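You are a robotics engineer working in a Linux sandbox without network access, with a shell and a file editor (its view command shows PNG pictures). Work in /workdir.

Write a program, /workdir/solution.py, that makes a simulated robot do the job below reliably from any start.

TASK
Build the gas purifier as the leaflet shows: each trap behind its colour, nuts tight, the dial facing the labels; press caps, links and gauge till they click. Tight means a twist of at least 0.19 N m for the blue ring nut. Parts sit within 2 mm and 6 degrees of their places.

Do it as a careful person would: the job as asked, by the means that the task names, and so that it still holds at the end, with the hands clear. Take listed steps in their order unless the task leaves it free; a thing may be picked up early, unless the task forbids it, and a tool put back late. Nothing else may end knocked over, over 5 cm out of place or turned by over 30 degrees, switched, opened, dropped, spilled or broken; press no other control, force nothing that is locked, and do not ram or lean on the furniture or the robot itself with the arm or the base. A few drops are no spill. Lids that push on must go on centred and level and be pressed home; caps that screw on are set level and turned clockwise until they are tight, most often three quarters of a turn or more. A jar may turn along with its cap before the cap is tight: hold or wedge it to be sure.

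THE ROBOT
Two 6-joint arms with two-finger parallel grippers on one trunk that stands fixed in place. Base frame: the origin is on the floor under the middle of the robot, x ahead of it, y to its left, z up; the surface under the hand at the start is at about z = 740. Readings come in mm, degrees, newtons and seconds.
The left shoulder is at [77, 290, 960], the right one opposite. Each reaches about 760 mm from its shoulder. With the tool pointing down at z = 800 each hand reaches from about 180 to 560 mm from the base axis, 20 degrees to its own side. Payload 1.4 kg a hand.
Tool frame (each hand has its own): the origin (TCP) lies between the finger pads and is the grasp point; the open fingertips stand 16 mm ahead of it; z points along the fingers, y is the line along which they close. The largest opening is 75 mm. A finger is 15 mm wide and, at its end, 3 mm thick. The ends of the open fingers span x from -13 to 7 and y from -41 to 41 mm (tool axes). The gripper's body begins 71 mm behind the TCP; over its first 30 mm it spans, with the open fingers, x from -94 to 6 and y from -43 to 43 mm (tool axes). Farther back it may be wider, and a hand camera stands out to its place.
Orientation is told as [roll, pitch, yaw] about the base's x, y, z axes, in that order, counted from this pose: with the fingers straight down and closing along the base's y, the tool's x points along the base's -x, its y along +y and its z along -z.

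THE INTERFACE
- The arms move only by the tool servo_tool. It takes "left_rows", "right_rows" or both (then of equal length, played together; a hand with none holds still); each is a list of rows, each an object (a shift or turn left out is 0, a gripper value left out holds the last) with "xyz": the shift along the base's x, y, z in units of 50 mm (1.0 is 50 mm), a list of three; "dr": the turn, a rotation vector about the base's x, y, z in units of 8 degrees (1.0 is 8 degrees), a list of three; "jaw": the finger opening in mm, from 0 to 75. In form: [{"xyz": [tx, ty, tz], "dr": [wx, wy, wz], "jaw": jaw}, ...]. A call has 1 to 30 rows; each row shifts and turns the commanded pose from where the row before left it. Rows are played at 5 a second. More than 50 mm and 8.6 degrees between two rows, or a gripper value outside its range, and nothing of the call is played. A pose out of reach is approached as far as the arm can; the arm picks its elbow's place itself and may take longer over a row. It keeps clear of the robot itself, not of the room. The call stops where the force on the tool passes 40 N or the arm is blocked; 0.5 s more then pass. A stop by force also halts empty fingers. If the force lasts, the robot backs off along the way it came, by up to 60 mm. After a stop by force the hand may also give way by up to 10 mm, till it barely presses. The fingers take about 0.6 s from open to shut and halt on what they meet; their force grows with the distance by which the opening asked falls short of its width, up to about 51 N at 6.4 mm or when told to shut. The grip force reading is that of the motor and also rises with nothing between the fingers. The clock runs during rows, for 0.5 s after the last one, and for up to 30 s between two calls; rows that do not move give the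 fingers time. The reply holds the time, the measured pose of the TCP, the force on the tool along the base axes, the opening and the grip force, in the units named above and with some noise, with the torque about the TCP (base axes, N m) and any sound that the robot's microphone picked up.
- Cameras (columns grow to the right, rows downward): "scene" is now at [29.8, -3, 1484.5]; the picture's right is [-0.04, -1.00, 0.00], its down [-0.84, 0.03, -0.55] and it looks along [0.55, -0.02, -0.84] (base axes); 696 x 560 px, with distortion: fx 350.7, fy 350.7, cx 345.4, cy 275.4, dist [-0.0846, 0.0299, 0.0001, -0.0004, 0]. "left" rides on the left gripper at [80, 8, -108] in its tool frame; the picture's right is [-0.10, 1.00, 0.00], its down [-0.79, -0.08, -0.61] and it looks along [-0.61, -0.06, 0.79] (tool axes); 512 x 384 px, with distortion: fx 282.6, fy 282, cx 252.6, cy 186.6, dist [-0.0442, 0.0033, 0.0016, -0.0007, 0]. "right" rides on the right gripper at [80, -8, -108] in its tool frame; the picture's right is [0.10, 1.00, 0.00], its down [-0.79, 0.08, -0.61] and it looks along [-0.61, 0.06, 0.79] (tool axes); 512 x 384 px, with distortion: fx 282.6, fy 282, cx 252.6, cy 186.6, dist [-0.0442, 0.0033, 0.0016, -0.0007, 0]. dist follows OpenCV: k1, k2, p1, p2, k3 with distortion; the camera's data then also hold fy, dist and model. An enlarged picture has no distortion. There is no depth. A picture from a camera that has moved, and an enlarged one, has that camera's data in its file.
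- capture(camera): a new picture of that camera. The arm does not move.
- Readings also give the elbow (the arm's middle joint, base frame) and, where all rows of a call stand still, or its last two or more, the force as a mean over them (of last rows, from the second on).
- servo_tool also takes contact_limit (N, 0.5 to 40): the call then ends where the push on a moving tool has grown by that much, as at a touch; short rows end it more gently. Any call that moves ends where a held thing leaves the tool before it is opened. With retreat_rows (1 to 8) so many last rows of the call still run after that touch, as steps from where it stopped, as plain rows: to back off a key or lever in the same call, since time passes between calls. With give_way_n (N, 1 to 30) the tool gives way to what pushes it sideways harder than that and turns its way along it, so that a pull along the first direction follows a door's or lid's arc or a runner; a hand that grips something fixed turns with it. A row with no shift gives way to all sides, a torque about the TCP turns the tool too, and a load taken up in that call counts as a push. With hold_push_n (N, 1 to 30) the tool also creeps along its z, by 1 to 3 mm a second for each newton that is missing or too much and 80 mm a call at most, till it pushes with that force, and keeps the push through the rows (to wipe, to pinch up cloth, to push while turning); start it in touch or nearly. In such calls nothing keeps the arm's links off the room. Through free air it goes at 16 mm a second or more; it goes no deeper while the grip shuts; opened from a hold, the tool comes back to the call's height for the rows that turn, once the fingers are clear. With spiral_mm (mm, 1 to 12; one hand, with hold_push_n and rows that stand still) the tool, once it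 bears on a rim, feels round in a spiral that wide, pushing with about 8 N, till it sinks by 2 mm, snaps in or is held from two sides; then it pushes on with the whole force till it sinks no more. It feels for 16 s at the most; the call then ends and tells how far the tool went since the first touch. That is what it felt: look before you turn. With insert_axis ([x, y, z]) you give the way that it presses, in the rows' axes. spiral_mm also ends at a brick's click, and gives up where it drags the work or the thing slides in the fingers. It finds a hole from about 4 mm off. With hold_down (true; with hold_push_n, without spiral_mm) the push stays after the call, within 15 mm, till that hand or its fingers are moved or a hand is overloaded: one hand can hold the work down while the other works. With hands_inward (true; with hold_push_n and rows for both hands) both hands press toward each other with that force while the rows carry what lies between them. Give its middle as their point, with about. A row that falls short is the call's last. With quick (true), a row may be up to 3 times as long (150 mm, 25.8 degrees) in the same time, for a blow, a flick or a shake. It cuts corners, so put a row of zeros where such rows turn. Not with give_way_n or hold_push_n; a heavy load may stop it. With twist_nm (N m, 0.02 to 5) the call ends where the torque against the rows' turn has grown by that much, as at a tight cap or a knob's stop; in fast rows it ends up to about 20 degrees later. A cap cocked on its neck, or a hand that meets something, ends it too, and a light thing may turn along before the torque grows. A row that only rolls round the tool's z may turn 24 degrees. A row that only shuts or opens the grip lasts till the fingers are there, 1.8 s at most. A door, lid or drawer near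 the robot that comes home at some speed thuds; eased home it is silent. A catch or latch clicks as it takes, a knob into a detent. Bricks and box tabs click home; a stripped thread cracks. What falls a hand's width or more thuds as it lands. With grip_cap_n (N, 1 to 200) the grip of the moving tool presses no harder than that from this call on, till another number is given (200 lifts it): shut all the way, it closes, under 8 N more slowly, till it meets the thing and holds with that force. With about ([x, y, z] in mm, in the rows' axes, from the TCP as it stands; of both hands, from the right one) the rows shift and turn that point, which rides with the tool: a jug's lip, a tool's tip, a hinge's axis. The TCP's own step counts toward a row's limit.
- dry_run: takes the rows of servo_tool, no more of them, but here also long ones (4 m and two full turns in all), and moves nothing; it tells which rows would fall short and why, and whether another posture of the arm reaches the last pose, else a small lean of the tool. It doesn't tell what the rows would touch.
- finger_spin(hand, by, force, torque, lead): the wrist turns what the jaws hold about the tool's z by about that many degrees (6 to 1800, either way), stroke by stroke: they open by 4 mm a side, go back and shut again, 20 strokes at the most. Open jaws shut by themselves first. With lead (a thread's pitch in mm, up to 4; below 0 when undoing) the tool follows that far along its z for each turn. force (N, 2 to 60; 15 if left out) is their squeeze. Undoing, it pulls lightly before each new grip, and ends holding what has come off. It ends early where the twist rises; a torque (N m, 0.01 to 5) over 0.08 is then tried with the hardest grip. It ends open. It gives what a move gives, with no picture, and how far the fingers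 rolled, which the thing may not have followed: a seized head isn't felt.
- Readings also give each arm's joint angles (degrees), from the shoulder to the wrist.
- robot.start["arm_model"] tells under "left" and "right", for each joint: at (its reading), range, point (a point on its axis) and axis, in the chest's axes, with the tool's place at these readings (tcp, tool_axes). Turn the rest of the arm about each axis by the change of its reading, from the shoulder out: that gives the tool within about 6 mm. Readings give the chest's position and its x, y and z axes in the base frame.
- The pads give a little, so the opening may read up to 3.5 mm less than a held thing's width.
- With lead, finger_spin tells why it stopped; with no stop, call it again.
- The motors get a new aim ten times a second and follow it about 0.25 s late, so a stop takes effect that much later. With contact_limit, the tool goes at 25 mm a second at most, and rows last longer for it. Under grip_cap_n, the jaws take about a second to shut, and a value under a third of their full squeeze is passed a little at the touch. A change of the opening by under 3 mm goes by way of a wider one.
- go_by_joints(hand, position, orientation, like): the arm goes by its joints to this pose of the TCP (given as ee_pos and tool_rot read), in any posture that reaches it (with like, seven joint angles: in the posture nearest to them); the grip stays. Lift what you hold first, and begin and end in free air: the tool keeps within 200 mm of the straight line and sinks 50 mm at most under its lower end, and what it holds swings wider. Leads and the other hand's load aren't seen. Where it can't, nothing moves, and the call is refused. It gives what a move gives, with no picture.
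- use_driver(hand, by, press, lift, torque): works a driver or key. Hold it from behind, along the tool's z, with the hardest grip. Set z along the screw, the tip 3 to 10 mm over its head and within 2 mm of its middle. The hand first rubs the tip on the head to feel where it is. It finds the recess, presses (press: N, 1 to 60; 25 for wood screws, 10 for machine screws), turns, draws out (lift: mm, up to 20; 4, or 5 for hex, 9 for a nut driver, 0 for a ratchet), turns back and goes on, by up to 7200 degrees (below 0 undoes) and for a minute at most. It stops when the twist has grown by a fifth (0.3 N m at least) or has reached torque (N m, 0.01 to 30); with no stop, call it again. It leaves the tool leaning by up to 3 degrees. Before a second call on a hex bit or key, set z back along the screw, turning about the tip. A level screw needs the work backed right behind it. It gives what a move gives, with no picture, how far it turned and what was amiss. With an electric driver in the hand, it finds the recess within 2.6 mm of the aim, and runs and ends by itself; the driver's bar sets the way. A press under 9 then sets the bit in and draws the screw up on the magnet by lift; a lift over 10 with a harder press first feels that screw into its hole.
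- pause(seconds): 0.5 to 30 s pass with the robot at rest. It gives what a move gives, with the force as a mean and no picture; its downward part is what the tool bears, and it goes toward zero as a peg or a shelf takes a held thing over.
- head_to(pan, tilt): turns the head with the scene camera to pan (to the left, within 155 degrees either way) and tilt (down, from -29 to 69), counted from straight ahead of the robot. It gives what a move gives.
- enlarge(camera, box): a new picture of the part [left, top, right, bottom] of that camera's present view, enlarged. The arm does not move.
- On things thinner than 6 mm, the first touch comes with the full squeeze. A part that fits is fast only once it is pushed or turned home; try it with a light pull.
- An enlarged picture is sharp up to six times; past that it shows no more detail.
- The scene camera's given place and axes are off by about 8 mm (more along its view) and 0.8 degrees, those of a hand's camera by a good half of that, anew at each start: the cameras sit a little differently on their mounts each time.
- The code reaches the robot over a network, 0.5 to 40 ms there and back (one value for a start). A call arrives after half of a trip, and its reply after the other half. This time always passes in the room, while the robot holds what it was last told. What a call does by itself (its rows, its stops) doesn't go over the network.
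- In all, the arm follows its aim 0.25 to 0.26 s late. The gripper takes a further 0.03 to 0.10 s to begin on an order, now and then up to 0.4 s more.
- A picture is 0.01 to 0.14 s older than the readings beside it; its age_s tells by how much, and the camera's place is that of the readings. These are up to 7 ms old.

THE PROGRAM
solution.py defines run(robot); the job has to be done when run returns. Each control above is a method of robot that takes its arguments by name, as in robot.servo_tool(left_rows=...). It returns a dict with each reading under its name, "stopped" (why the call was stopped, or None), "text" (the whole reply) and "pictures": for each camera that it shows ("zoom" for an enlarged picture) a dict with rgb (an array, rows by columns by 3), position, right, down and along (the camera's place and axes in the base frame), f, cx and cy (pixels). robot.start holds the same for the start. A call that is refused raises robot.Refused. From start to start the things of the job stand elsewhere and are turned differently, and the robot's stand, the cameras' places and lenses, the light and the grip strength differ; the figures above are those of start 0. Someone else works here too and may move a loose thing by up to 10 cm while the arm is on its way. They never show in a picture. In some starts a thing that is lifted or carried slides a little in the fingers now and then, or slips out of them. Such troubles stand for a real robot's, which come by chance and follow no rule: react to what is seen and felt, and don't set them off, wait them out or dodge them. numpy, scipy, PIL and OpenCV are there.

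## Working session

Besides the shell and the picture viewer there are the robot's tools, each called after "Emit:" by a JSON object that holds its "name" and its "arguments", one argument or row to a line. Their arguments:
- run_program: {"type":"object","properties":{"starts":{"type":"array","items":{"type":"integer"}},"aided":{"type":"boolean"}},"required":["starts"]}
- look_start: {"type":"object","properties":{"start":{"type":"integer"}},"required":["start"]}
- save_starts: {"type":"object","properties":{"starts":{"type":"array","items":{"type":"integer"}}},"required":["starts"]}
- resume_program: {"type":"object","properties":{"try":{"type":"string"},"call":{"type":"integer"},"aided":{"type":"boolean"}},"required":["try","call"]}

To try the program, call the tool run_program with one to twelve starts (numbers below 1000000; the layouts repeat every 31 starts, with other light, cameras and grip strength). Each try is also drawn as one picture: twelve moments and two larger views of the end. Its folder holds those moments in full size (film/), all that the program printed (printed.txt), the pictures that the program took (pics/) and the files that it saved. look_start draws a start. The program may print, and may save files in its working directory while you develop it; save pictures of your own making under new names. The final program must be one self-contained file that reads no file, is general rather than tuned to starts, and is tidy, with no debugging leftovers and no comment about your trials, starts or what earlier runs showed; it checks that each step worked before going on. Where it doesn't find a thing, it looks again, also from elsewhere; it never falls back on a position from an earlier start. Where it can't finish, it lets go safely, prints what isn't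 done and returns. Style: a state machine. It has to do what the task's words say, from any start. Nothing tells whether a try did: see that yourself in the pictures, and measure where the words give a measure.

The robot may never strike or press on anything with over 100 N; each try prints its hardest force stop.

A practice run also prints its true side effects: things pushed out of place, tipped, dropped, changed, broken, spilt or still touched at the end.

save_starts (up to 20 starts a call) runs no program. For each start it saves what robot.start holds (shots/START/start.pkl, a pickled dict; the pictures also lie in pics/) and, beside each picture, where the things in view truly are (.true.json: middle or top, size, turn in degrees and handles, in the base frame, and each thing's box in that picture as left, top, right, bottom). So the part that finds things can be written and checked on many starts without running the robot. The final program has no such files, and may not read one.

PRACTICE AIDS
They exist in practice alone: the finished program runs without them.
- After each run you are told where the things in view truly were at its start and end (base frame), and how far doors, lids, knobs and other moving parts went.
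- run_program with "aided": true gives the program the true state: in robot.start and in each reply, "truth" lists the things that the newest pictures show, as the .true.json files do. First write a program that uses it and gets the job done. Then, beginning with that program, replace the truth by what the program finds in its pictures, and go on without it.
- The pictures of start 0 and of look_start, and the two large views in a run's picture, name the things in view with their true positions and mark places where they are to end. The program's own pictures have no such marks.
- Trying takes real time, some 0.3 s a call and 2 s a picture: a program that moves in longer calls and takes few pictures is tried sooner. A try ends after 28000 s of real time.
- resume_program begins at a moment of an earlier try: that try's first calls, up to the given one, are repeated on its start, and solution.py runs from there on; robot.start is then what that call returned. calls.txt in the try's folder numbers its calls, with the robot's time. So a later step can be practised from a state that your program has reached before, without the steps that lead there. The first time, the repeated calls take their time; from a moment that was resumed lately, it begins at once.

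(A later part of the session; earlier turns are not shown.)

```bash
cd /workdir; cat src/55_plan.py src/70_planner.py
```

```text
# ---------------------------------------------------------------- keeping clear

def clearance(balls, solids, enough=40.0):
    """The least distance between each set of balls (x, y, z, radius) and the solids."""
    flat = balls.reshape(-1, 4).astype(np.float32)
    least = np.full(len(flat), enough, np.float32)
    low, high = flat[:, :3] - flat[:, 3:] - enough, flat[:, :3] + flat[:, 3:] + enough
    all_low, all_high = low.min(0, initial=np.inf), high.max(0, initial=-np.inf)
    for T, half_x, half_y, rounding, half_z in solids:
        span = np.abs(T[:3, :3]) @ (half_x + rounding, half_y + rounding, half_z)
        first, last = T[:3, 3] - span, T[:3, 3] + span
        if (first > all_high).any() or (last < all_low).any():
            continue
        near = np.flatnonzero((low[:, 2] < last[2]) & (low[:, 0] < last[0]) & (high[:, 0] > first[0])
                              & (low[:, 1] < last[1]) & (high[:, 1] > first[1]))
        x, y, z = (np.abs(carry(inverse(T), flat[near, :3])) - (half_x, half_y, half_z)).T
        gap = off_corner(off_corner(x, y) - rounding, z)
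        least[near] = np.minimum(least[near], gap - flat[near, 3])
    return least.reshape(balls.shape[:-1]).min(-1, initial=enough)


class Room:
    """What a hand has to keep clear of: floors, which it may come close to, and all other solids."""

    def __init__(self, floors, solids):
        self.floors, self.solids = floors, solids

    def costs(self, arm, tools, gaps, rise):
        """How awkward each tool pose is, with the way straight up from it; infinite where it can't be taken."""
        levels = np.linspace(0, rise, 2 + int(rise / 60))
        q = arm.joints_for(np.array([shift(0, 0, level) @ tools for level in levels]))
        slack = leeway(q).min(0)
        costs = np.full(slack.shape, np.inf)
        able = (slack > 2 * DEG) & (np.abs(tools[..., 2, 1]) < 0.6)
        q, slack, tools = q[:, able], slack[able], tools[able]
        balls = arm.balls(q, np.broadcast_to(gaps, able.shape)[able])
        above, beside = clearance(balls[0], self.floors, 2), clearance(balls, self.solids, 14).min(0)
        costs[able] = (np.where((above > -1) & (beside > 0.5), 0, np.inf) + 3 * (1 - beside / 14) ** 2
                       + (np.arccos(np.clip(-tools[:, 2, 2], -1, 1)) / (40 * DEG)) ** 2
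                       + 2 * np.maximum(1 - slack / (14 * DEG), 0) ** 2 + 3 * tools[:, 2, 1] ** 2
                       + 0.3 * q[0, :, 4] ** 2 + 0.1 * q[0, :, 5] ** 2)
        return costs

    def holds(self, arm, kind, T, rise, spare):
        """For each grasp, the least cost of holding a thing at a pose, and the tool's pose for it."""
        tools = T @ kind.turns[:, None] @ kind.grasps
        costs = self.costs(arm, tools, np.minimum(kind.widths + spare, WIDEST), rise) + kind.costs
        able = costs < np.inf
        shares = np.linspace(0.25, 0.85, 7)[:, None]
        sight = np.hstack([carry_all(tools[able], shares * HAND_EYE) + shares * z * EZ for z in (10, 45)])
        costs[able] += 6 * (clearance(np.insert(sight, 3, 0, 2), self.solids, 10) < 5)
        best = costs.argmin(0), np.arange(costs.shape[1])
        return costs[best], tools[best]


# ---------------------------------------------------------------- choosing what to do

HOVER, PICK_SPARE, PLACE_SPARE, RAKE = 22.0, 16.0, 10.0, 70.0
REGRASP, WOBBLY, EASY = 1.5, 1.0, 3.7


@dataclass(eq=False)
class Job:
    """A place on the plate to fill. Heights count from the seat: where the part enters, where it is caught,
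    where it is let go, and from where it finds its way alone if it is well centred."""
    kind: Kind
    seat: np.ndarray
    entry: float
    caught: float
    release: float = 0.0
    drop: float = 0.0
    thing: Thing = None
    done: bool = False
    turned: float = 0.0

    @property
    def clicks(self):
        return self.kind in (CAP, LINK, GAUGE)


def leaflet():
    """The steps of the leaflet in their order, each with its jobs."""
    def on_sockets(kinds, z, *heights):
        return [Job(kind, shift(*socket, z), *heights) for kind, socket in zip(kinds, SOCKETS)]

    return [on_sockets([SEAL] * 3, 28, 10, 8.7, 8.7, 11.5),
            on_sockets(TRAPS, 33, 6, 3),
            on_sockets([SLEEVE] * 3, 38, 85, 80, 2),
            on_sockets([NUT] * 3, 32, 82, 76, 20),
            on_sockets([CAP] * 3, 119, 9, 5),
            [Job(LINK, shift(x, PORTS[0][1], 22), 10, 6) for x in (-42, 42)],
            [Job(GAUGE, shift(*PORTS[0], 22), 10, 6)]]


@dataclass
class Move:
    """An arm takes a thing with a grasp and brings it to a goal: its job's seat, or a free place if there is no job.

    With a stroke, it turns the thing at its goal instead, by that angle at a time; if it rakes, it does not grasp."""
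    cost: float
    arm: Arm
    thing: Thing
    grasp: int
    tool: np.ndarray
    goal: np.ndarray
    job: Job
    stroke: float = 0.0
    rakes: bool = False


def cheapest(options):
    return min((option for option in options if option and option.cost < np.inf), key=lambda option: option.cost,
               default=None)


class Planner:
    def __init__(self, scene, arms):
        self.scene, self.arms = scene, arms
        self.grudges, self.shunned, self.carried = {}, [], None

    def grudge(self, kind, deed):
        """Extra costs, by arm and grasp, of what has been tried in vain."""
        return self.grudges.setdefault((kind, deed), np.zeros((len(self.arms), len(kind.grasps))))

    def resent(self, move, deed):
        self.grudge(move.thing.kind, deed)[self.arms.index(move.arm), move.grasp] += 0.6

    def holds(self, room, kind, T, rise, spare):
        costs, tools = zip(*(room.holds(arm, kind, T, rise, spare) for arm in self.arms))
        return np.array(costs), np.array(tools)

    def seatings(self, room, job, plate):
        """The cost of fitting a part with each arm and grasp, and the part's pose at its seat."""
        up = shift(0, 0, job.release)
        costs, tools = self.holds(room, job.kind, up @ plate @ job.seat, job.entry + HOVER - job.release, PLACE_SPARE)
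        marks, hovering = carry(plate, PLATE.shape.points[::12]), shift(0, 0, job.entry - job.release) @ tools
        costs += [2 * np.maximum(1 - arm.sees(T, marks) / 0.2, 0) for arm, T in zip(self.arms, hovering)]
        return costs + self.grudge(job.kind, "fit"), inverse(up) @ tools @ np.linalg.inv(job.kind.grasps)

    def lift(self, thing):
        """How far a thing has to rise to come free of all round it."""
        heights = np.arange(35, 125, 10)
        balls = np.c_[thing.corners, np.zeros(len(thing.corners))] + np.outer(heights, np.r_[EZ, 0])[:, None]
        under = [solid for other in self.scene.fitted if norm((other.middle - thing.middle)[:2]) < 15 for solid in other.solids]
        return heights[np.argmax(clearance(balls, under) > 15)]

    def picks(self, thing, room=None):
        """The cost of taking a thing with each arm and grasp, and the tool's pose for it.

        The hand may stay a little high, and a narrow grasp may come askew, since it draws the thing straight."""
        if self.carried:
            costs = np.full((len(self.arms), len(thing.kind.grasps)), np.inf)
            if thing is self.carried.thing:
                costs[self.arms.index(self.carried.arm), self.carried.grasp] = 0
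            return costs, np.broadcast_to(self.carried.tool, costs.shape + (4, 4))
        kind, room, rise = thing.kind, room or self.scene.room(thing), self.lift(thing) + 10
        liberties = [(np.eye(4), 0.0), (shift(0, 0, 2), 1.0)]
        if not kind.round:
            liberties += [(about(thing.middle, turn(angle * DEG * EZ)), np.where(kind.widths < 25, abs(angle) / 8, np.inf))
                          for angle in (-26, -13, 13, 26)]
        costs, tools = map(np.array, zip(*(self.holds(room, kind, motion @ thing.pose, rise, PICK_SPARE)
                                           for motion, _ in liberties)))
        costs = np.array([cost + extra for cost, (_, extra) in zip(costs, liberties)])
        best = costs.argmin(0), *np.indices(costs.shape[1:])
        return costs[best] + self.grudge(kind, "take"), tools[best]

    def tighten(self, job, room=None, plate=None):
        """The best way to turn a nut at its seat."""
        room, plate = room or self.scene.room(job.thing), self.scene.plate.pose if plate is None else plate
        count, step, T = 72, 5 * DEG, shift(0, 0, -3) @ plate @ job.seat
        tools = np.array([shift(T[:3, 3]) @ spin(EZ, -i * step) for i in range(count)])[:, None] @ NUT.grasps
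        options = []
        for arm, grudge in zip(self.arms, self.grudge(NUT, "turn")):
            worst = costs = room.costs(arm, tools, NUT.widths + PLACE_SPARE, 10) + grudge
            for length in range(1, 19):
                worst = np.maximum(worst, np.roll(costs, -length, 0))
                first, grasp = np.unravel_index(worst.argmin(), worst.shape)
                options.append(Move(worst.min() + 3 * np.log(18 / length), arm, job.thing, grasp, tools[first, grasp], T,
                                    job, length * step))
        return cheapest(option for option in options if option.stroke > 12 * DEG)

    def free_places(self, kind, posture, solids, each):
        """Poses in which a thing can be set down with room round it, near the middle and near each arm."""
        scene, core = self.scene, carry(posture, kind.core)
        spots = grid(480, 20) + (400, 0, TABLE)
        cores = spots[:, None] + (core - core[1]) * (1, 1, 0)
        cores = cores[(scene.inside_table(cores).min(1) > kind.girth + 30) & (spots[:, 0] < 680)]
        rim = scene.floor((cores[:, :, None] + grid(kind.girth + 6, kind.girth + 6)).reshape(-1, 3)).reshape(len(cores), -1)
        cores[..., 2] = rim[:, :1]
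        room = clearance(np.insert(cores + 15 * EZ, 3, kind.girth, 2), solids)
        good = (np.ptp(rim, axis=1) == 0) & (room > 14)
        spots, cramped = cores[good, 1], 4 * (40 - room[good])
        poses = []
        for wish in [(400, 0), (400, 250), (400, -250), (400, 0)] * each * bool(len(spots)):
            spot = spots[np.argmin(norm(spots[:, :2] - wish, axis=1) + cramped)]
            cramped = cramped + 500 * (norm(spots - spot, axis=1) < 70)
            poses.append(shift(spot - np.r_[core[1, :2], carry(posture, kind.corners)[:, 2].min()]) @ posture)
        return poses

    def props(self, solids):
        """Poses in which a link lies with its bow on a board's edge: from flat on the floor, no hand gets it upright."""
        posture = spin(EX, LINK_PROPPED * DEG)
        posture = shift(0, 33, -carry(posture, LINK.corners)[:, 2].min()) @ posture
        poses = [board.pose @ spin(EZ, side * np.pi / 2) @ shift(along, board.solids[0][2 - side % 2] - 0.7, 0) @ posture
                 for board, side, along in product(self.scene.boards, range(4), (-80, -27, 27, 80))]
        return [T for T in poses if self.scene.inside_table(T[:3, 3]) > 30
                and clearance(np.insert(carry(T, LINK.core), 3, LINK.girth, 1), solids) > 14]

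    def stopovers(self, thing, rests, fence=(), each=2):
        """The costs of setting a thing down at free places with each arm and grasp, and its poses there."""
        kind, room, up = thing.kind, self.scene.room(thing), shift(0, 0, 1.5)
        solids = [*room.solids, *fence, *self.shunned]
        postures = [spin(EZ, angle * DEG) @ rest for rest in rests
                    for angle in range(0, 1 if kind.round and abs(rest[2, 2]) > 0.99 else 360, 45)]
        poses = [T for posture in postures for T in self.free_places(kind, posture, solids, each)]
        poses = poses + (self.props(solids) if kind is LINK and len(rests) > 1 else []) or [up]
        costs, tools = map(np.array, zip(*(self.holds(room, kind, up @ T, 45, PICK_SPARE + 4) for T in poses)))
        costs[[Thing(kind, T).on_pins for T in poses]] += WOBBLY * np.where(kind.widths > 30, 4, 1)
        return costs + self.grudge(kind, "put"), inverse(up) @ tools @ np.linalg.inv(kind.grasps)

    def move(self, thing, picks, costs, goals, job):
        """The cheapest move, given the costs and goals by place, arm and grasp."""
        total = picks[0] + costs
        place, arm, grasp = np.unravel_index(total.argmin(), total.shape)
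        return Move(total.min(), self.arms[arm], thing, grasp, picks[1][arm, grasp], goals[place, arm, grasp], job)

    def fit(self, job):
        """The next move toward a job: straight to its seat, or to a place where the part is taken anew."""
        scene, options = self.scene, []
        for thing in [self.carried.thing] if self.carried else scene.loose:
            if thing.kind is job.kind:
                picks, (costs, goals) = self.picks(thing), self.seatings(scene.room(thing), job, scene.plate.pose)
                options.append((self.move(thing, picks, 3 * costs[None], goals[None], job), picks, 3 * costs))
        best = cheapest(option[0] for option in options if not self.carried or self.carried.job)
        for rests, each in (job.kind.rests[:1], 2), (job.kind.rests, 1):
            for direct, picks, onward in sorted(options, key=lambda option: option[1][0].min()):
                if picks[0].min() + onward.min() + REGRASP + 1 < (best.cost if best else np.inf):
                    costs, goals = self.stopovers(direct.thing, rests, each=each)
                    for _ in range(4):
                        via = costs + (costs + onward).min((1, 2), keepdims=True) + REGRASP
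                        onward = np.minimum(onward, via.min(0))
                    best = cheapest([best, self.move(direct.thing, picks, via, goals, None)])
            if best and best.thing.upright:
                break
        return best

    def aside(self, thing, fence):
        """A move that takes a thing out of fenced-off solids."""
        rests = thing.kind.rests[:1 if thing.upright else None]
        return cheapest([self.move(thing, self.picks(thing), *self.stopovers(thing, rests, fence, 1), None)])

    def unblock(self, job):
        """A move that takes away what keeps the hands from a job's seat or from its part, or draws the part near."""
        scene = self.scene
        wanted = [thing for thing in scene.loose if thing.kind is job.kind
                  and self.picks(thing, scene.room(*scene.loose))[0].min() < np.inf]
        blocked = [thing.middle for thing in wanted]
        if self.seatings(scene.room(), job, scene.plate.pose)[0].min() == np.inf or job.thing:
            blocked, wanted = [(scene.plate.pose @ job.seat)[:3, 3]], []
        for spot in blocked:
            for thing in sorted(scene.loose, key=lambda thing: norm(thing.middle - spot) - thing.kind.radius):
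                if 1 < norm(thing.middle - spot) < 170:
                    move = self.aside(thing, [drum(170, -200, 200, shift(spot))])
                    if move:
                        return move
        return cheapest(self.rake(thing) for thing in scene.loose if thing.kind is job.kind)

    def rake(self, thing):
        """A move that draws a low thing to where a hand can take it."""
        scene, kind, options = self.scene, thing.kind, []
        if thing.middle[2] > TABLE + 40 or self.picks(thing)[0].min() < np.inf:
            return None
        arm, fixed = min(self.arms, key=lambda arm: norm(thing.middle - arm.root)), scene.room(*scene.loose).solids
        for bearing in np.radians(range(-150, 181, 30)):
            way = turn(bearing * EZ) @ unit((arm.root - thing.middle) * (1, 1, 0))
            cores = carry(thing.pose, kind.core) + np.linspace(0, RAKE, 6)[:, None, None] * way
            free = clearance(np.insert(cores, 3, 0, 2), fixed, kind.middle[2])
            if free.min() > free[0] - 3 and scene.inside_table(cores[-1]).min() > 40:
                options.append(self.raking(arm, thing, way, abs(bearing)))
        return cheapest(options)

    def raking(self, arm, thing, way, cost):
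        """A move that draws a thing in a direction, with the shut fingers as far behind its middle as they get."""
        room, goal = self.scene.room(thing), shift(RAKE * way) @ thing.pose
        hands = [leaning_hand(heading(thing.middle - arm.root) + swerve * DEG, pitch * DEG, roll * DEG)
                 for pitch, roll, swerve in product((10, 25, 40, *range(50, 67, 2)), (-90, 90, 0), (0, -15, 15))]
        hands = np.array([hand @ shift(-1, 3 * np.sign(hand[2, 1]), -TIP) for hand in hands])
        for behind in np.linspace(1.35, -0.45, 10):
            tip = thing.middle - behind * np.max((thing.middle - thing.corners) @ way) * way
            tip[2] = tip[2] + 6 if behind > 1.3 else thing.corners[:, 2].max()
            q = arm.joints_for(np.array([shift(tip + length * way) @ hands for length in np.linspace(0, RAKE, 4)]))
            free = clearance(arm.balls(q, np.zeros(len(hands))), room.floors + room.solids)
            for hand in hands[((leeway(q) > 2 * DEG) & (free > 1)).all(0)]:
                cost += min(self.picks(Thing(thing.kind, goal), room)[0].min(), 20) - 3 * behind
                return Move(cost, arm, thing, 0, shift(tip) @ hand, goal, None, rakes=True)
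        return None

    def bare_room(self, *solids):
        return Room(self.scene.room().floors, [*self.scene.furniture, *solids])

    def room_ahead(self, plate, kind, seat=None):
        """The room without loose parts once the purifier on a plate is built up to a kind, but for one seat."""
        solids = Thing(PLATE, plate).solids
        for step in leaflet():
            solids += [solid for job in step if not np.array_equal(job.seat, seat)
                       for solid in Thing(job.kind, plate @ job.seat).solids]
            if any(job.kind is kind for job in step):
                break
        return self.bare_room(*solids)

    def shut_in(self, plate, things):
        """Those of the things that a hand could take but for the plate at a pose."""
        rooms = self.bare_room(*Thing(PLATE, plate).solids), self.bare_room()
        return [thing for thing in things if self.picks(thing, rooms[0])[0].min() == np.inf
                and self.picks(thing, rooms[1])[0].min() < np.inf]

    def hardship(self, plate, limit):
        """The cost of the hardest job with the plate at a pose; the count ends once it passes the limit."""
        worst = 0.0
        for job in reversed(sum(leaflet(), [])):
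            if job.kind in (NUT, LINK, GAUGE) and worst < limit:
                room = self.room_ahead(plate, job.kind, job.seat)
                worst = max(worst, (1.6 if job.clicks else 1) * self.seatings(room, job, plate)[0].min())
                if job.kind is NUT:
                    strokes = self.tighten(job, room, plate)
                    worst = max(worst, strokes.cost / 2 if strokes else np.inf)
        return worst

    def plate_goal(self):
        """The nearest pose to which the plate can slide so that every job is in easy reach; None if it may stay."""
        scene, plate = self.scene, self.scene.plate
        shut_in = self.shut_in(plate.pose, scene.loose)
        least, goal = np.inf if shut_in else self.hardship(plate.pose, 99), None
        rim = np.vstack([np.linspace(a, b, 12) for a, b in pairwise(rectangle(0, 0, 135, 68, 4)[[0, 1, 2, 3, 0]])]
                        + [rectangle(0, -30, 151, 7, 12)])
        fixed, ways = scene.furniture + [board.solids[0] for board in scene.boards], []
        for step in grid(150, 30) if least > 1.2 * EASY else ():
            for angle in np.radians([0, -15, 15, -30, 30]) if step[0] <= 0 else ():
                end = screw(np.r_[step, 0, 0, angle], plate.middle) @ plate.pose
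                balls = np.insert(carry_all(self.slide(end)[1:], rim).reshape(-1, 3), 3, 0, 1)
                if (abs(angle) * 170 < norm(step) and clearance(balls, fixed) > 4
                        and scene.inside_table(carry(end, rim)).min() > 10):
                    crowd = sum(clearance(balls, thing.solids) < 20 for thing in scene.loose)
                    ways.append((norm(step) + 150 * abs(angle) + 40 * crowd, end))
        for _, end in sorted(ways, key=lambda way: way[0]):
            hardship = self.hardship(end, min(least, 99)) if least > EASY and not self.shut_in(end, shut_in) else least
            if hardship < least - 0.2:
                least, goal = hardship, end
        return goal

    def slide(self, goal):
        """The plate's poses on its way to a goal."""
        plate = self.scene.plate
        step = screw_of(goal @ inverse(plate.pose), plate.middle)
        return np.array([screw(share * step, plate.middle) @ plate.pose for share in np.linspace(0, 1, 6)])

    def drag(self, goal):
        """The next move toward sliding the plate: first what is in its way is taken aside."""
        scene, way = self.scene, self.slide(goal)
        fence = [slab(175, 95, 0, 150, T) for T in way]
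        socket = Thing(SOCKET, scene.plate.pose @ shift(*SOCKETS[1], 0))
        room = scene.room(scene.plate)
        tools = socket.pose @ SOCKET.turns[:, None] @ SOCKET.grasps
        options = []
        for arm in self.arms:
            costs = Room([scene.plate.solids[0]], scene.plate.solids[1:]).costs(arm, tools, SOCKET.widths + PICK_SPARE, 45)
            costs += np.max([room.costs(arm, T @ inverse(way[0]) @ tools, WIDEST, 45) for T in way], 0)
            best = np.unravel_index(costs.argmin(), costs.shape)
            options.append(Move(costs[best], arm, socket, best[1], tools[best], goal, None))
        for thing in sorted(scene.loose, key=lambda thing: norm(thing.middle - socket.middle)):
            if clearance(np.insert(thing.corners, 3, 0, 1), fence) < 0:
                return self.aside(thing, fence)
        return cheapest(options)

    def fetch_early(self):
        """A move that brings out a part which the purifier would later stand in the way of."""
        scene = self.scene
        for thing in scene.loose:
            later = self.picks(thing, self.room_ahead(scene.plate.pose, thing.kind))[0].min()
            if later > 5 and later > self.picks(thing)[0].min() + 1:
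                move = self.aside(thing, [slab(175, 105, 0, 150, scene.plate.pose)])
                if move:
                    return move
        return None
```

```bash
cd /workdir; cat src/50_things.py src/10_geometry.py
```

```text
# ---------------------------------------------------------------- the things of the job

SOCKETS = [(x, 26.0) for x in (-84.0, 0.0, 84.0)]
PORTS = [(x, -30.0) for x in (-108.0, -59.0, -25.0, 25.0, 59.0)]
KNOB = (108.0, -30.0)
HOLDERS = [(87.6, y) for y in (83.2, 49.2, 9.3, -24.7, -80.2)]
POSTS = [(-71.5, y) for y in (-76.0, 0.0, 76.0)]
DIAL, HAND_EYE = 41.8 * EZ, np.array([80.0, 0, -108])
PLATE_TOP, RIM, BOARD_TOP, SEAL_POST = 20.0, 35.0, 8.0, 15.0
LINK_LYING, LINK_PROPPED = 101.5, 78.0


def drum(radius, z0, z1, at=np.eye(4)):
    """A solid to keep clear of: its pose, the half sides of its core, its rounding and its half height."""
    return at @ shift(0, 0, (z0 + z1) / 2), 0.0, 0.0, radius, (z1 - z0) / 2


def slab(half_x, half_y, z0, z1, at=np.eye(4)):
    return at @ shift(0, 0, (z0 + z1) / 2), half_x, half_y, 0.0, (z1 - z0) / 2


def pinch(point, pad, pitch, closing=np.eye(4)):
    """The tool's pose on a thing: the pad's point lies on its point, and the hand leans about the closing line."""
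    return shift(point) @ closing @ leaning_hand(0, pitch) @ shift(-np.asarray(pad, float))


class Kind:
    """A kind of thing: how it looks and may rest, the room it takes, and its grasps (pose, width, cost)."""

    def __init__(self, name, colour, shape, solids, grasps=(), symmetry=36, rests=()):
        self.name, self.colour, self.shape, self.solids = name, colour, shape, solids
        self.grasps, self.widths, self.costs = (np.array([grasp[i] for grasp in grasps]) for i in range(3))
        self.turns = np.array([spin(EZ, 2 * np.pi * i / symmetry) for i in range(symmetry)])
        self.round = symmetry > 2
        self.rests = [np.eye(4)] + [spin(axis, angle * DEG) for axis, angle in rests]
        rolls = [spin(EZ, angle * DEG) for angle in range(360)] if self.round else self.turns
        self.ups = np.array([(rest @ roll)[2, :3] for rest in self.rests for roll in rolls])
        skin = np.vstack([shape.outline(1e4 * axis)[0] for axis in np.eye(3)])
        self.corners = skin[ConvexHull(skin, qhull_options="QJ").vertices]
        self.middle = self.corners[:, 2].max() / 2 * EZ
        self.radius = norm(self.corners - self.middle, axis=1).max()
        self.girth = norm(self.corners[:, :2], axis=1).max()
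        self.core = np.outer((0.4, 1, 1.6), self.middle)

    def postures(self, step):
        """The ways it may rest on a level floor, turned in steps of about so many mm at its ends."""
        found = []
        for rest in self.rests:
            span = 2 * np.pi / (len(self.turns) if abs(rest[2, 2]) > 0.99 else 1)
            count = 1 if span < 1 else int(span * self.radius / step) + 1
            found += [spin(EZ, span * i / count) @ rest for i in range(count)]
        return found

    def tilts(self):
        """Turns about its middle by up to 26 degrees, in steps of a few mm at its ends."""
        step = (4.3 if self.round else 5.2) / self.radius
        ticks = step * np.arange(-6, 7)
        vectors = np.stack(np.meshgrid(ticks, ticks, [0.0] if self.round else ticks), -1).reshape(-1, 3)
        return [about(self.middle, turn(vector)) for vector in vectors if norm(vector) < 26 * DEG]

    def attitudes(self):
        """All the ways it can be turned about its middle, in steps of some mm at its ends."""
        step = (5 if self.round else 8.5) / self.radius
        count = int(4 * np.pi / step ** 2)
        ups = [turn(2.4 * i * EZ) @ turn(np.arccos(1 - (2 * i + 1) / count) * EY) for i in range(count)]
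        return [about(self.middle, up @ turn(roll * EZ)) for up in ups
                for roll in np.arange(0, 2 * np.pi / len(self.turns), 7 if self.round else step)]


class Thing:
    def __init__(self, kind, T, merit=0.0):
        self.kind, self.pose, self.merit, self.examined = kind, T, merit, False

    @property
    def upright(self):
        return self.pose[2, 2] > np.cos(3 * DEG)

    @property
    def on_pins(self):
        return self.upright and self.kind in (LINK, GAUGE)

    @property
    def righting(self):
        """The turn that would bring it to its nearest rest on a level floor."""
        return swing(self.pose[:3, :3] @ self.kind.ups[(self.kind.ups @ self.pose[2, :3]).argmax()], EZ)

    @property
    def lean(self):
        return norm(turn_of(self.righting))

    @property
    def likelihood(self):
        """Things mostly stand upright, less often lie, and seldom lean far."""
        return (1.0 if self.pose[2, 2] > 0.9 else 0.87) - 0.06 * (self.lean > 3 * DEG) - 0.3 * self.lean ** 2

    @property
    def reversed(self):
        """Its pose when it is turned end for end, or back to front."""
        return self.pose @ about(self.kind.middle, turn(np.pi * (EY if self.kind.round else EZ)))

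    @property
    def body(self):
        return self.kind.shape, self.pose

    @property
    def solids(self):
        return [(self.pose @ at, *size) for at, *size in self.kind.solids]

    @property
    def middle(self):
        return carry(self.pose, self.kind.middle)

    @property
    def corners(self):
        return carry(self.pose, self.kind.corners)


PITCHES = np.radians([-135, -112, -90, -70, -58, -48, -38, -28, -15,
                      0, 8, 16, 24, 31, 38, 44, 48.5, 54, 62, 72, 90, 110, 132])


def rim_grasps(width, middle, rise, depths):
    """Grasps across a flat round thing, nearer to the face that the hand comes from; a flat hand reaches deeper."""
    return [(pinch((middle + rise * np.sign(np.cos(pitch).round(3))) * EZ,
                   (1 + 3 * np.sin(2 * pitch), 0, np.interp(abs(np.sin(pitch)), (0.68, 0.8), depths)), pitch), width, 0.0)
            for pitch in PITCHES]


def tube_grasps(width):
    places = [(45 + 28 * np.cos(pitch), pitch, 0.0) for pitch in PITCHES] + [(79, pitch * DEG, 1.0) for pitch in (62, 70, 74)]
    return [(pinch(z * EZ, (-1, 0, 3 + 5 * abs(np.sin(pitch))), pitch), width, cost) for z, pitch, cost in places]


def tip_grasps(width, lowest):
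    """Grasps with the very ends of the fingers, which come down to a height on the thing."""
    grasps = []
    for pitch in PITCHES[np.abs(PITCHES) < 55 * DEG]:
        T = pinch((0, 0, 0), (1 + 3.5 * np.sin(pitch), 0, 13), pitch)
        grasps.append((shift(0, 0, lowest - carry(T, [(7, 0, TIP), (-4, 0, TIP)])[:, 2].min()) @ T, width, 0.5 * (pitch < 0)))
    return grasps


def plate_kind():
    shape = Shape()
    shape.loop(rectangle(0, 0, 133.5, 66.6, PLATE_TOP), 8)
    shape.hull(block((-133.5, -66.6, 0), (133.5, 66.6, PLATE_TOP)))
    for x, y in SOCKETS:
        shape.turned([(21.65, RIM), (18.85, RIM), (21.65, PLATE_TOP), (18.8, 27.8), (3.4, 37.8)],
                     [(21.65, PLATE_TOP, RIM), (4, 28, 37)],
                     [(21.55, 18.9, 27, RIM), (21.55, 0, PLATE_TOP, 27.8), (4, 0, 27.8, 37)], shift(x, y, 0))
        shape.loop(rectangle(x, -56, 32, 6.9, PLATE_TOP), 4)
    for x, y in PORTS:
        shape.turned([(7.1, 32), (4.4, 32), (7.1, PLATE_TOP)], [(7.1, PLATE_TOP, 32)], [(7.1, 0, PLATE_TOP, 32)],
                     shift(x, y, 0))
    shape.turned([(13, 44.4)], [], [(13.5, 0, 32, 43.9), (9, 0, PLATE_TOP, 32)], shift(*KNOB, 0))
    shape.paint("red", [(8, 44.4)], shift(*KNOB, 0))
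    for corner in rectangle(0, 0, 124.9, 58, 0):
        shape.ring(3, PLATE_TOP, shift(corner))
    solids = [slab(135, 68, 0, PLATE_TOP), slab(151, 9, 0, 19, shift(0, -30, 0)), drum(17, 20, 49, shift(*KNOB, 0))]
    solids += [drum(7, 20, 32, shift(*port, 0)) for port in PORTS] + [drum(21.6, 20, RIM, shift(*at, 0)) for at in SOCKETS]
    return Kind("plate", "red", shape, solids, symmetry=1)


def board_kind(posts, holders):
    shape = Shape().paint("light", [(60, BOARD_TOP), (105, BOARD_TOP)])
    for corners in rectangle(0, 0, 124.3, 114.3, BOARD_TOP), rectangle(0, 0, 124.3, 114.3, 0):
        shape.loop(corners, 7)
    shape.loop(rectangle(-116.6, 0, 5.8, 45, BOARD_TOP), 4)
    shape.hull(block((-124.3, -114.3, 0), (124.3, 114.3, BOARD_TOP)))
    for x, y in holders:
        shape.turned([(7, 20), (3.5, 20), (7, BOARD_TOP)], [(7, BOARD_TOP, 20)], [(7, 0, BOARD_TOP, 20)], shift(x, y, 0))
    return Kind("board", "light", shape, [slab(125, 115, 0, BOARD_TOP)]
                + [drum(10, BOARD_TOP, SEAL_POST, shift(x, y, 0)) for x, y in posts]
                + [drum(7, BOARD_TOP, 20, shift(x, y, 0)) for x, y in holders], symmetry=1)


def add_fitting(shape, at, across, top):
    """A pin below a hexagon."""
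    shape.turned([(2.7, 0)], [(3, 1, 10)], [(3, 0, 0.8, 10), (2.7, 0, 0, 1)], at)
    a = np.radians(np.arange(30, 390, 60))
    low, high = (carry(at, np.c_[across * np.cos(a), across * np.sin(a), z + 0 * a]) for z in (10, top))
    shape.loop(low, 2)
    shape.loop(high, 2)
    shape.hull(np.vstack([low, high]))
    for p, q in zip(low, high):
        shape.line(p, q, 1.7)


def link_kind():
    shape = Shape()
    a = np.radians(np.arange(0, 91, 15))
    for side in (-1, 1):
        add_fitting(shape, shift(17 * side, 0, 0), 6.45, 20.8)
        way = np.vstack([(17, 0, 20.8), np.c_[8 + 9 * np.cos(a), 0 * a, 28 + 9 * np.sin(a)], (0, 0, 37)]) * (side, 1, 1)
        for p, q in zip(way, way[1:]):
            shape.flank(p, q, 3.07, 1.2)
            shape.tube(p, q, 2.95)
            shape.paint("copper", [(2.9, 0)], pose(swing(EZ, q - p), (p + q) / 2))
    grasps = [(pinch((x, 0, 18), (1 - 2.5 * np.sin(2 * pitch), 0, 12.5), pitch, spin(EZ, np.pi / 2)), width, cost)
              for x, width, cost in ((0, 45, 0.3), (-17, 11, 3), (17, 11, 3))
              for pitch in PITCHES if cost < 1 or abs(pitch) > 40 * DEG]
    grasps += [(pinch((0, 0, 37), (1 + 3 * np.sin(pitch), 0, 14.5), pitch, spin(EX, LINK_LYING * DEG) @ spin(EZ, half)), 6, 2)
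               for pitch in PITCHES[np.abs(PITCHES) < 50 * DEG] for half in (0, np.pi)]
    grasps += [(pinch((0, 0, 37), (0.5, 0, 11), pitch, spin(EX, lean)), 6, 0.3 * pitch ** 2)
               for pitch in np.radians([-30, -15, 0, 15, 30, 45, 54, 60]) for lean in np.radians(range(-30, 31, 10))]
    return Kind("link", "copper", shape, [slab(22.6, 6.4, 0, 21), slab(20, 3, 21, 40)], grasps, 2, [(EX, LINK_LYING)])


def gauge_kind():
    shape = Shape()
    add_fitting(shape, np.eye(4), 7.45, 23)
    case, needle = shift(DIAL) @ spin(EX, np.pi / 2), shift(DIAL - 12.2 * EY) @ spin(EY, 46 * DEG)
    shape.turned([(18.4, -10.9), (19.8, -9.4), (20.05, 8.1), (20, 11.9), (17.65, 12)], [(19.8, -9.4, 8)],
                 [(18.4, 0, -10.9, 8), (19.75, 0, -9.3, 11.9)], case)
    for side in (-0.4, 0.4):
        shape.line(*carry(needle, [(side, 0, 1), (side, 0, -14)]), 1.2)
    shape.paint("black", [(12, -10.9), (19.8, -4)], case).paint("pale", [(9, 12), (13, 12)], case)
    shape.paint("copper", [(7, 14)])
    ways = [(np.eye(4), 23, 6, 0)]
    ways += [(spin(EY, lean * DEG) @ spin(EZ, np.pi / 2), 40, 0, 0.2 + abs(lean) / 25) for lean in range(-30, 31, 15)]
    grasps = []
    for (closing, width, rise, cost), half, pitch in product(ways, (0, np.pi), PITCHES):
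        T = pinch(DIAL + rise * np.cos(pitch) * EZ, (0, 0, 9), pitch, spin(EZ, half) @ closing)
        blind = shape.hides(shape.points[shape.points[:, 2] < 1], carry(T, HAND_EYE)).all()
        grasps.append((T, width, cost + blind * (0.4 if rise else 1.2)))
    return Kind("gauge", "black", shape, [drum(7.4, 0, 24), drum(20, -11, 12, case)], grasps, 1,
                [(EX, -90), (EY, 65), (EY, -65), (EX, 90)])


def trap_kind(colour):
    shape = Shape().turned([(4.3, 0), (18, 0), (18, 3), (15, 3), (14.75, 7.3), (14.95, 82.1), (14.95, 87.9), (13, 90)],
                           [(14.7, 8, 82), (14.95, 82, 88)],
                           [(18, 0, 0, 3), (14.7, 0, 0, 88), (14.95, 0, 82.1, 87.9), (13, 0, 80, 90)])
    shape.paint(colour, [(14.7, z) for z in (20, 35, 50, 65)]).paint("pale", [(8, 90), (17, 3)])
    return Kind(f"{colour} trap", colour, shape, [drum(18, 0, 3), drum(15, 0, 90)], tube_grasps(30),
                rests=[(EY, 92), (EY, 180)])


def sleeve_kind():
    shape = Shape(clear=True).turned([(20.35, 0.1), (20.35, 2.4), (17.4, 89.8), (15.55, 89.8), (15.55, 0)], [], [])
    shape.paint("clear", [(9, z) for z in (6, 25, 45, 65, 84)]).flank(4 * EZ, 90 * EZ, 17.66, 1.1)
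    return Kind("sleeve", "clear", shape, [drum(20.5, 0, 3), drum(18, 0, 90)], tube_grasps(36),
                rests=[(EY, 92), (EY, 180)])


def seal_kind():
    shape = Shape().turned([(18, 4.2), (18, 0.8), (5.3, 5), (4.5, 4.2), (4.5, 0.8)], [(18, 0.8, 4.2)],
                           [(18, 4.5, 0.8, 4.2), (17.2, 5.3, 0, 5)])
    return Kind("seal", "red", shape.paint("red", [(9, 5), (14, 5)]), [drum(18, 0, 5)], tip_grasps(36, 2.1),
                rests=[(EY, 90)])


def nut_kind():
    shape = Shape().turned([(28.2, 0.5), (28.2, 16.4), (27.05, 18), (18.5, 18), (18.5, 14), (22.5, 0)], [(28.25, 1, 16)],
                           [(28.1, 22.5, 0, 16.4), (27, 18.5, 14, 18)])
    return Kind("nut", "blue", shape.paint("blue", [(23, 18), (25.5, 0), (28.1, 9)]), [drum(28.3, 0, 18)],
                rim_grasps(56, 9, 3, (11, 8)), rests=[(EY, 90), (EY, 180)])


def cap_kind():
    shape = Shape().turned([(21.4, 0.2), (21.4, 11.4), (20, 13), (18.2, 0)], [(21.33, 1, 11)],
                           [(21.4, 18.2, 0, 11.4), (20, 0, 9, 13)])
    return Kind("cap", "black", shape.paint("black", [(8, 13), (16, 13), (21.4, 6), (8, 9)]), [drum(21.5, 0, 13)],
                rim_grasps(43, 6.5, 1.5, (12, 12)), rests=[(EY, 90), (EY, 180)])


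PLATE, SEAL, SLEEVE, NUT, CAP = plate_kind(), seal_kind(), sleeve_kind(), nut_kind(), cap_kind()
LINK, GAUGE = link_kind(), gauge_kind()
TRAPS = [trap_kind(colour) for colour in ("orange", "green", "black")]
BOARDS = board_kind(POSTS, []), board_kind([], HOLDERS)
SOCKET = Kind("socket", "grey", Shape().turned([(21.6, 20), (21.6, RIM)], [], []), [drum(21.6, 20, RIM)],
              tip_grasps(43, 24))
from contextlib import suppress
from copy import copy
from dataclasses import dataclass
from enum import Enum, auto
from functools import cached_property
from itertools import pairwise, product

import cv2
import numpy as np
from scipy.spatial import ConvexHull
from scipy.spatial.transform import Rotation

# ---------------------------------------------------------------- geometry

EX, EY, EZ = np.eye(3)
DEG = np.pi / 180
norm = np.linalg.norm


def unit(v):
    v = np.asarray(v, float)
    return v / np.maximum(norm(v, axis=-1, keepdims=True), 1e-12)


def turn(vector):
    """Rotation matrix of a rotation vector."""
    return cv2.Rodrigues(np.asarray(vector, float))[0]


def turn_of(R):
    """Rotation vector of a rotation matrix."""
    return Rotation.from_matrix(R).as_rotvec()


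def swing(a, b):
    """The smallest rotation that takes direction a to direction b."""
    a, b = unit(a), unit(b)
    axis = np.cross(a, b)
    if norm(axis) < 1e-9 and a @ b < 0:
        return turn(np.pi * unit(np.cross(a, EX if abs(a[0]) < 0.9 else EY)))
    return turn(unit(axis) * np.arctan2(norm(axis), a @ b))


def angle_between(a, b):
    return np.arccos(np.clip(unit(a) @ unit(b), -1, 1))


def wrap(angle):
    return (angle + np.pi) % (2 * np.pi) - np.pi


def pose(R=np.eye(3), p=(0, 0, 0)):
    T = np.eye(4)
    T[:3, :3], T[:3, 3] = R, p
    return T


def shift(x, y=None, z=None):
    return pose(p=x if y is None else (x, y, z))


def spin(axis, angle):
    return pose(turn(np.asarray(axis) * angle))


def about(point, R):
    """The motion that turns by R about a point."""
    return pose(R, point - R @ point)


def screw(step, pivot):
    """The motion that turns by step[3:] about the pivot and shifts it by step[:3]."""
    return shift(step[:3]) @ about(pivot, turn(step[3:]))


def screw_of(motion, pivot):
    return np.r_[carry(motion, pivot) - pivot, turn_of(motion[:3, :3])]


def inverse(T):
    return pose(T[:3, :3].T, -T[:3, :3].T @ T[:3, 3])


def carry(T, points):
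    return np.asarray(points, float) @ T[:3, :3].T + T[:3, 3]


def carry_all(poses, points):
    """The points under each of a stack of poses."""
    return points @ np.swapaxes(poses[..., :3, :3], -1, -2) + poses[..., None, :3, 3]


def off_corner(a, b):
    """The distance from a square corner, given those from its two faces; below zero inside."""
    return np.hypot(np.maximum(a, 0), np.maximum(b, 0)) + np.minimum(np.maximum(a, b), 0)


def heading(v):
    return np.arctan2(v[1], v[0])
```

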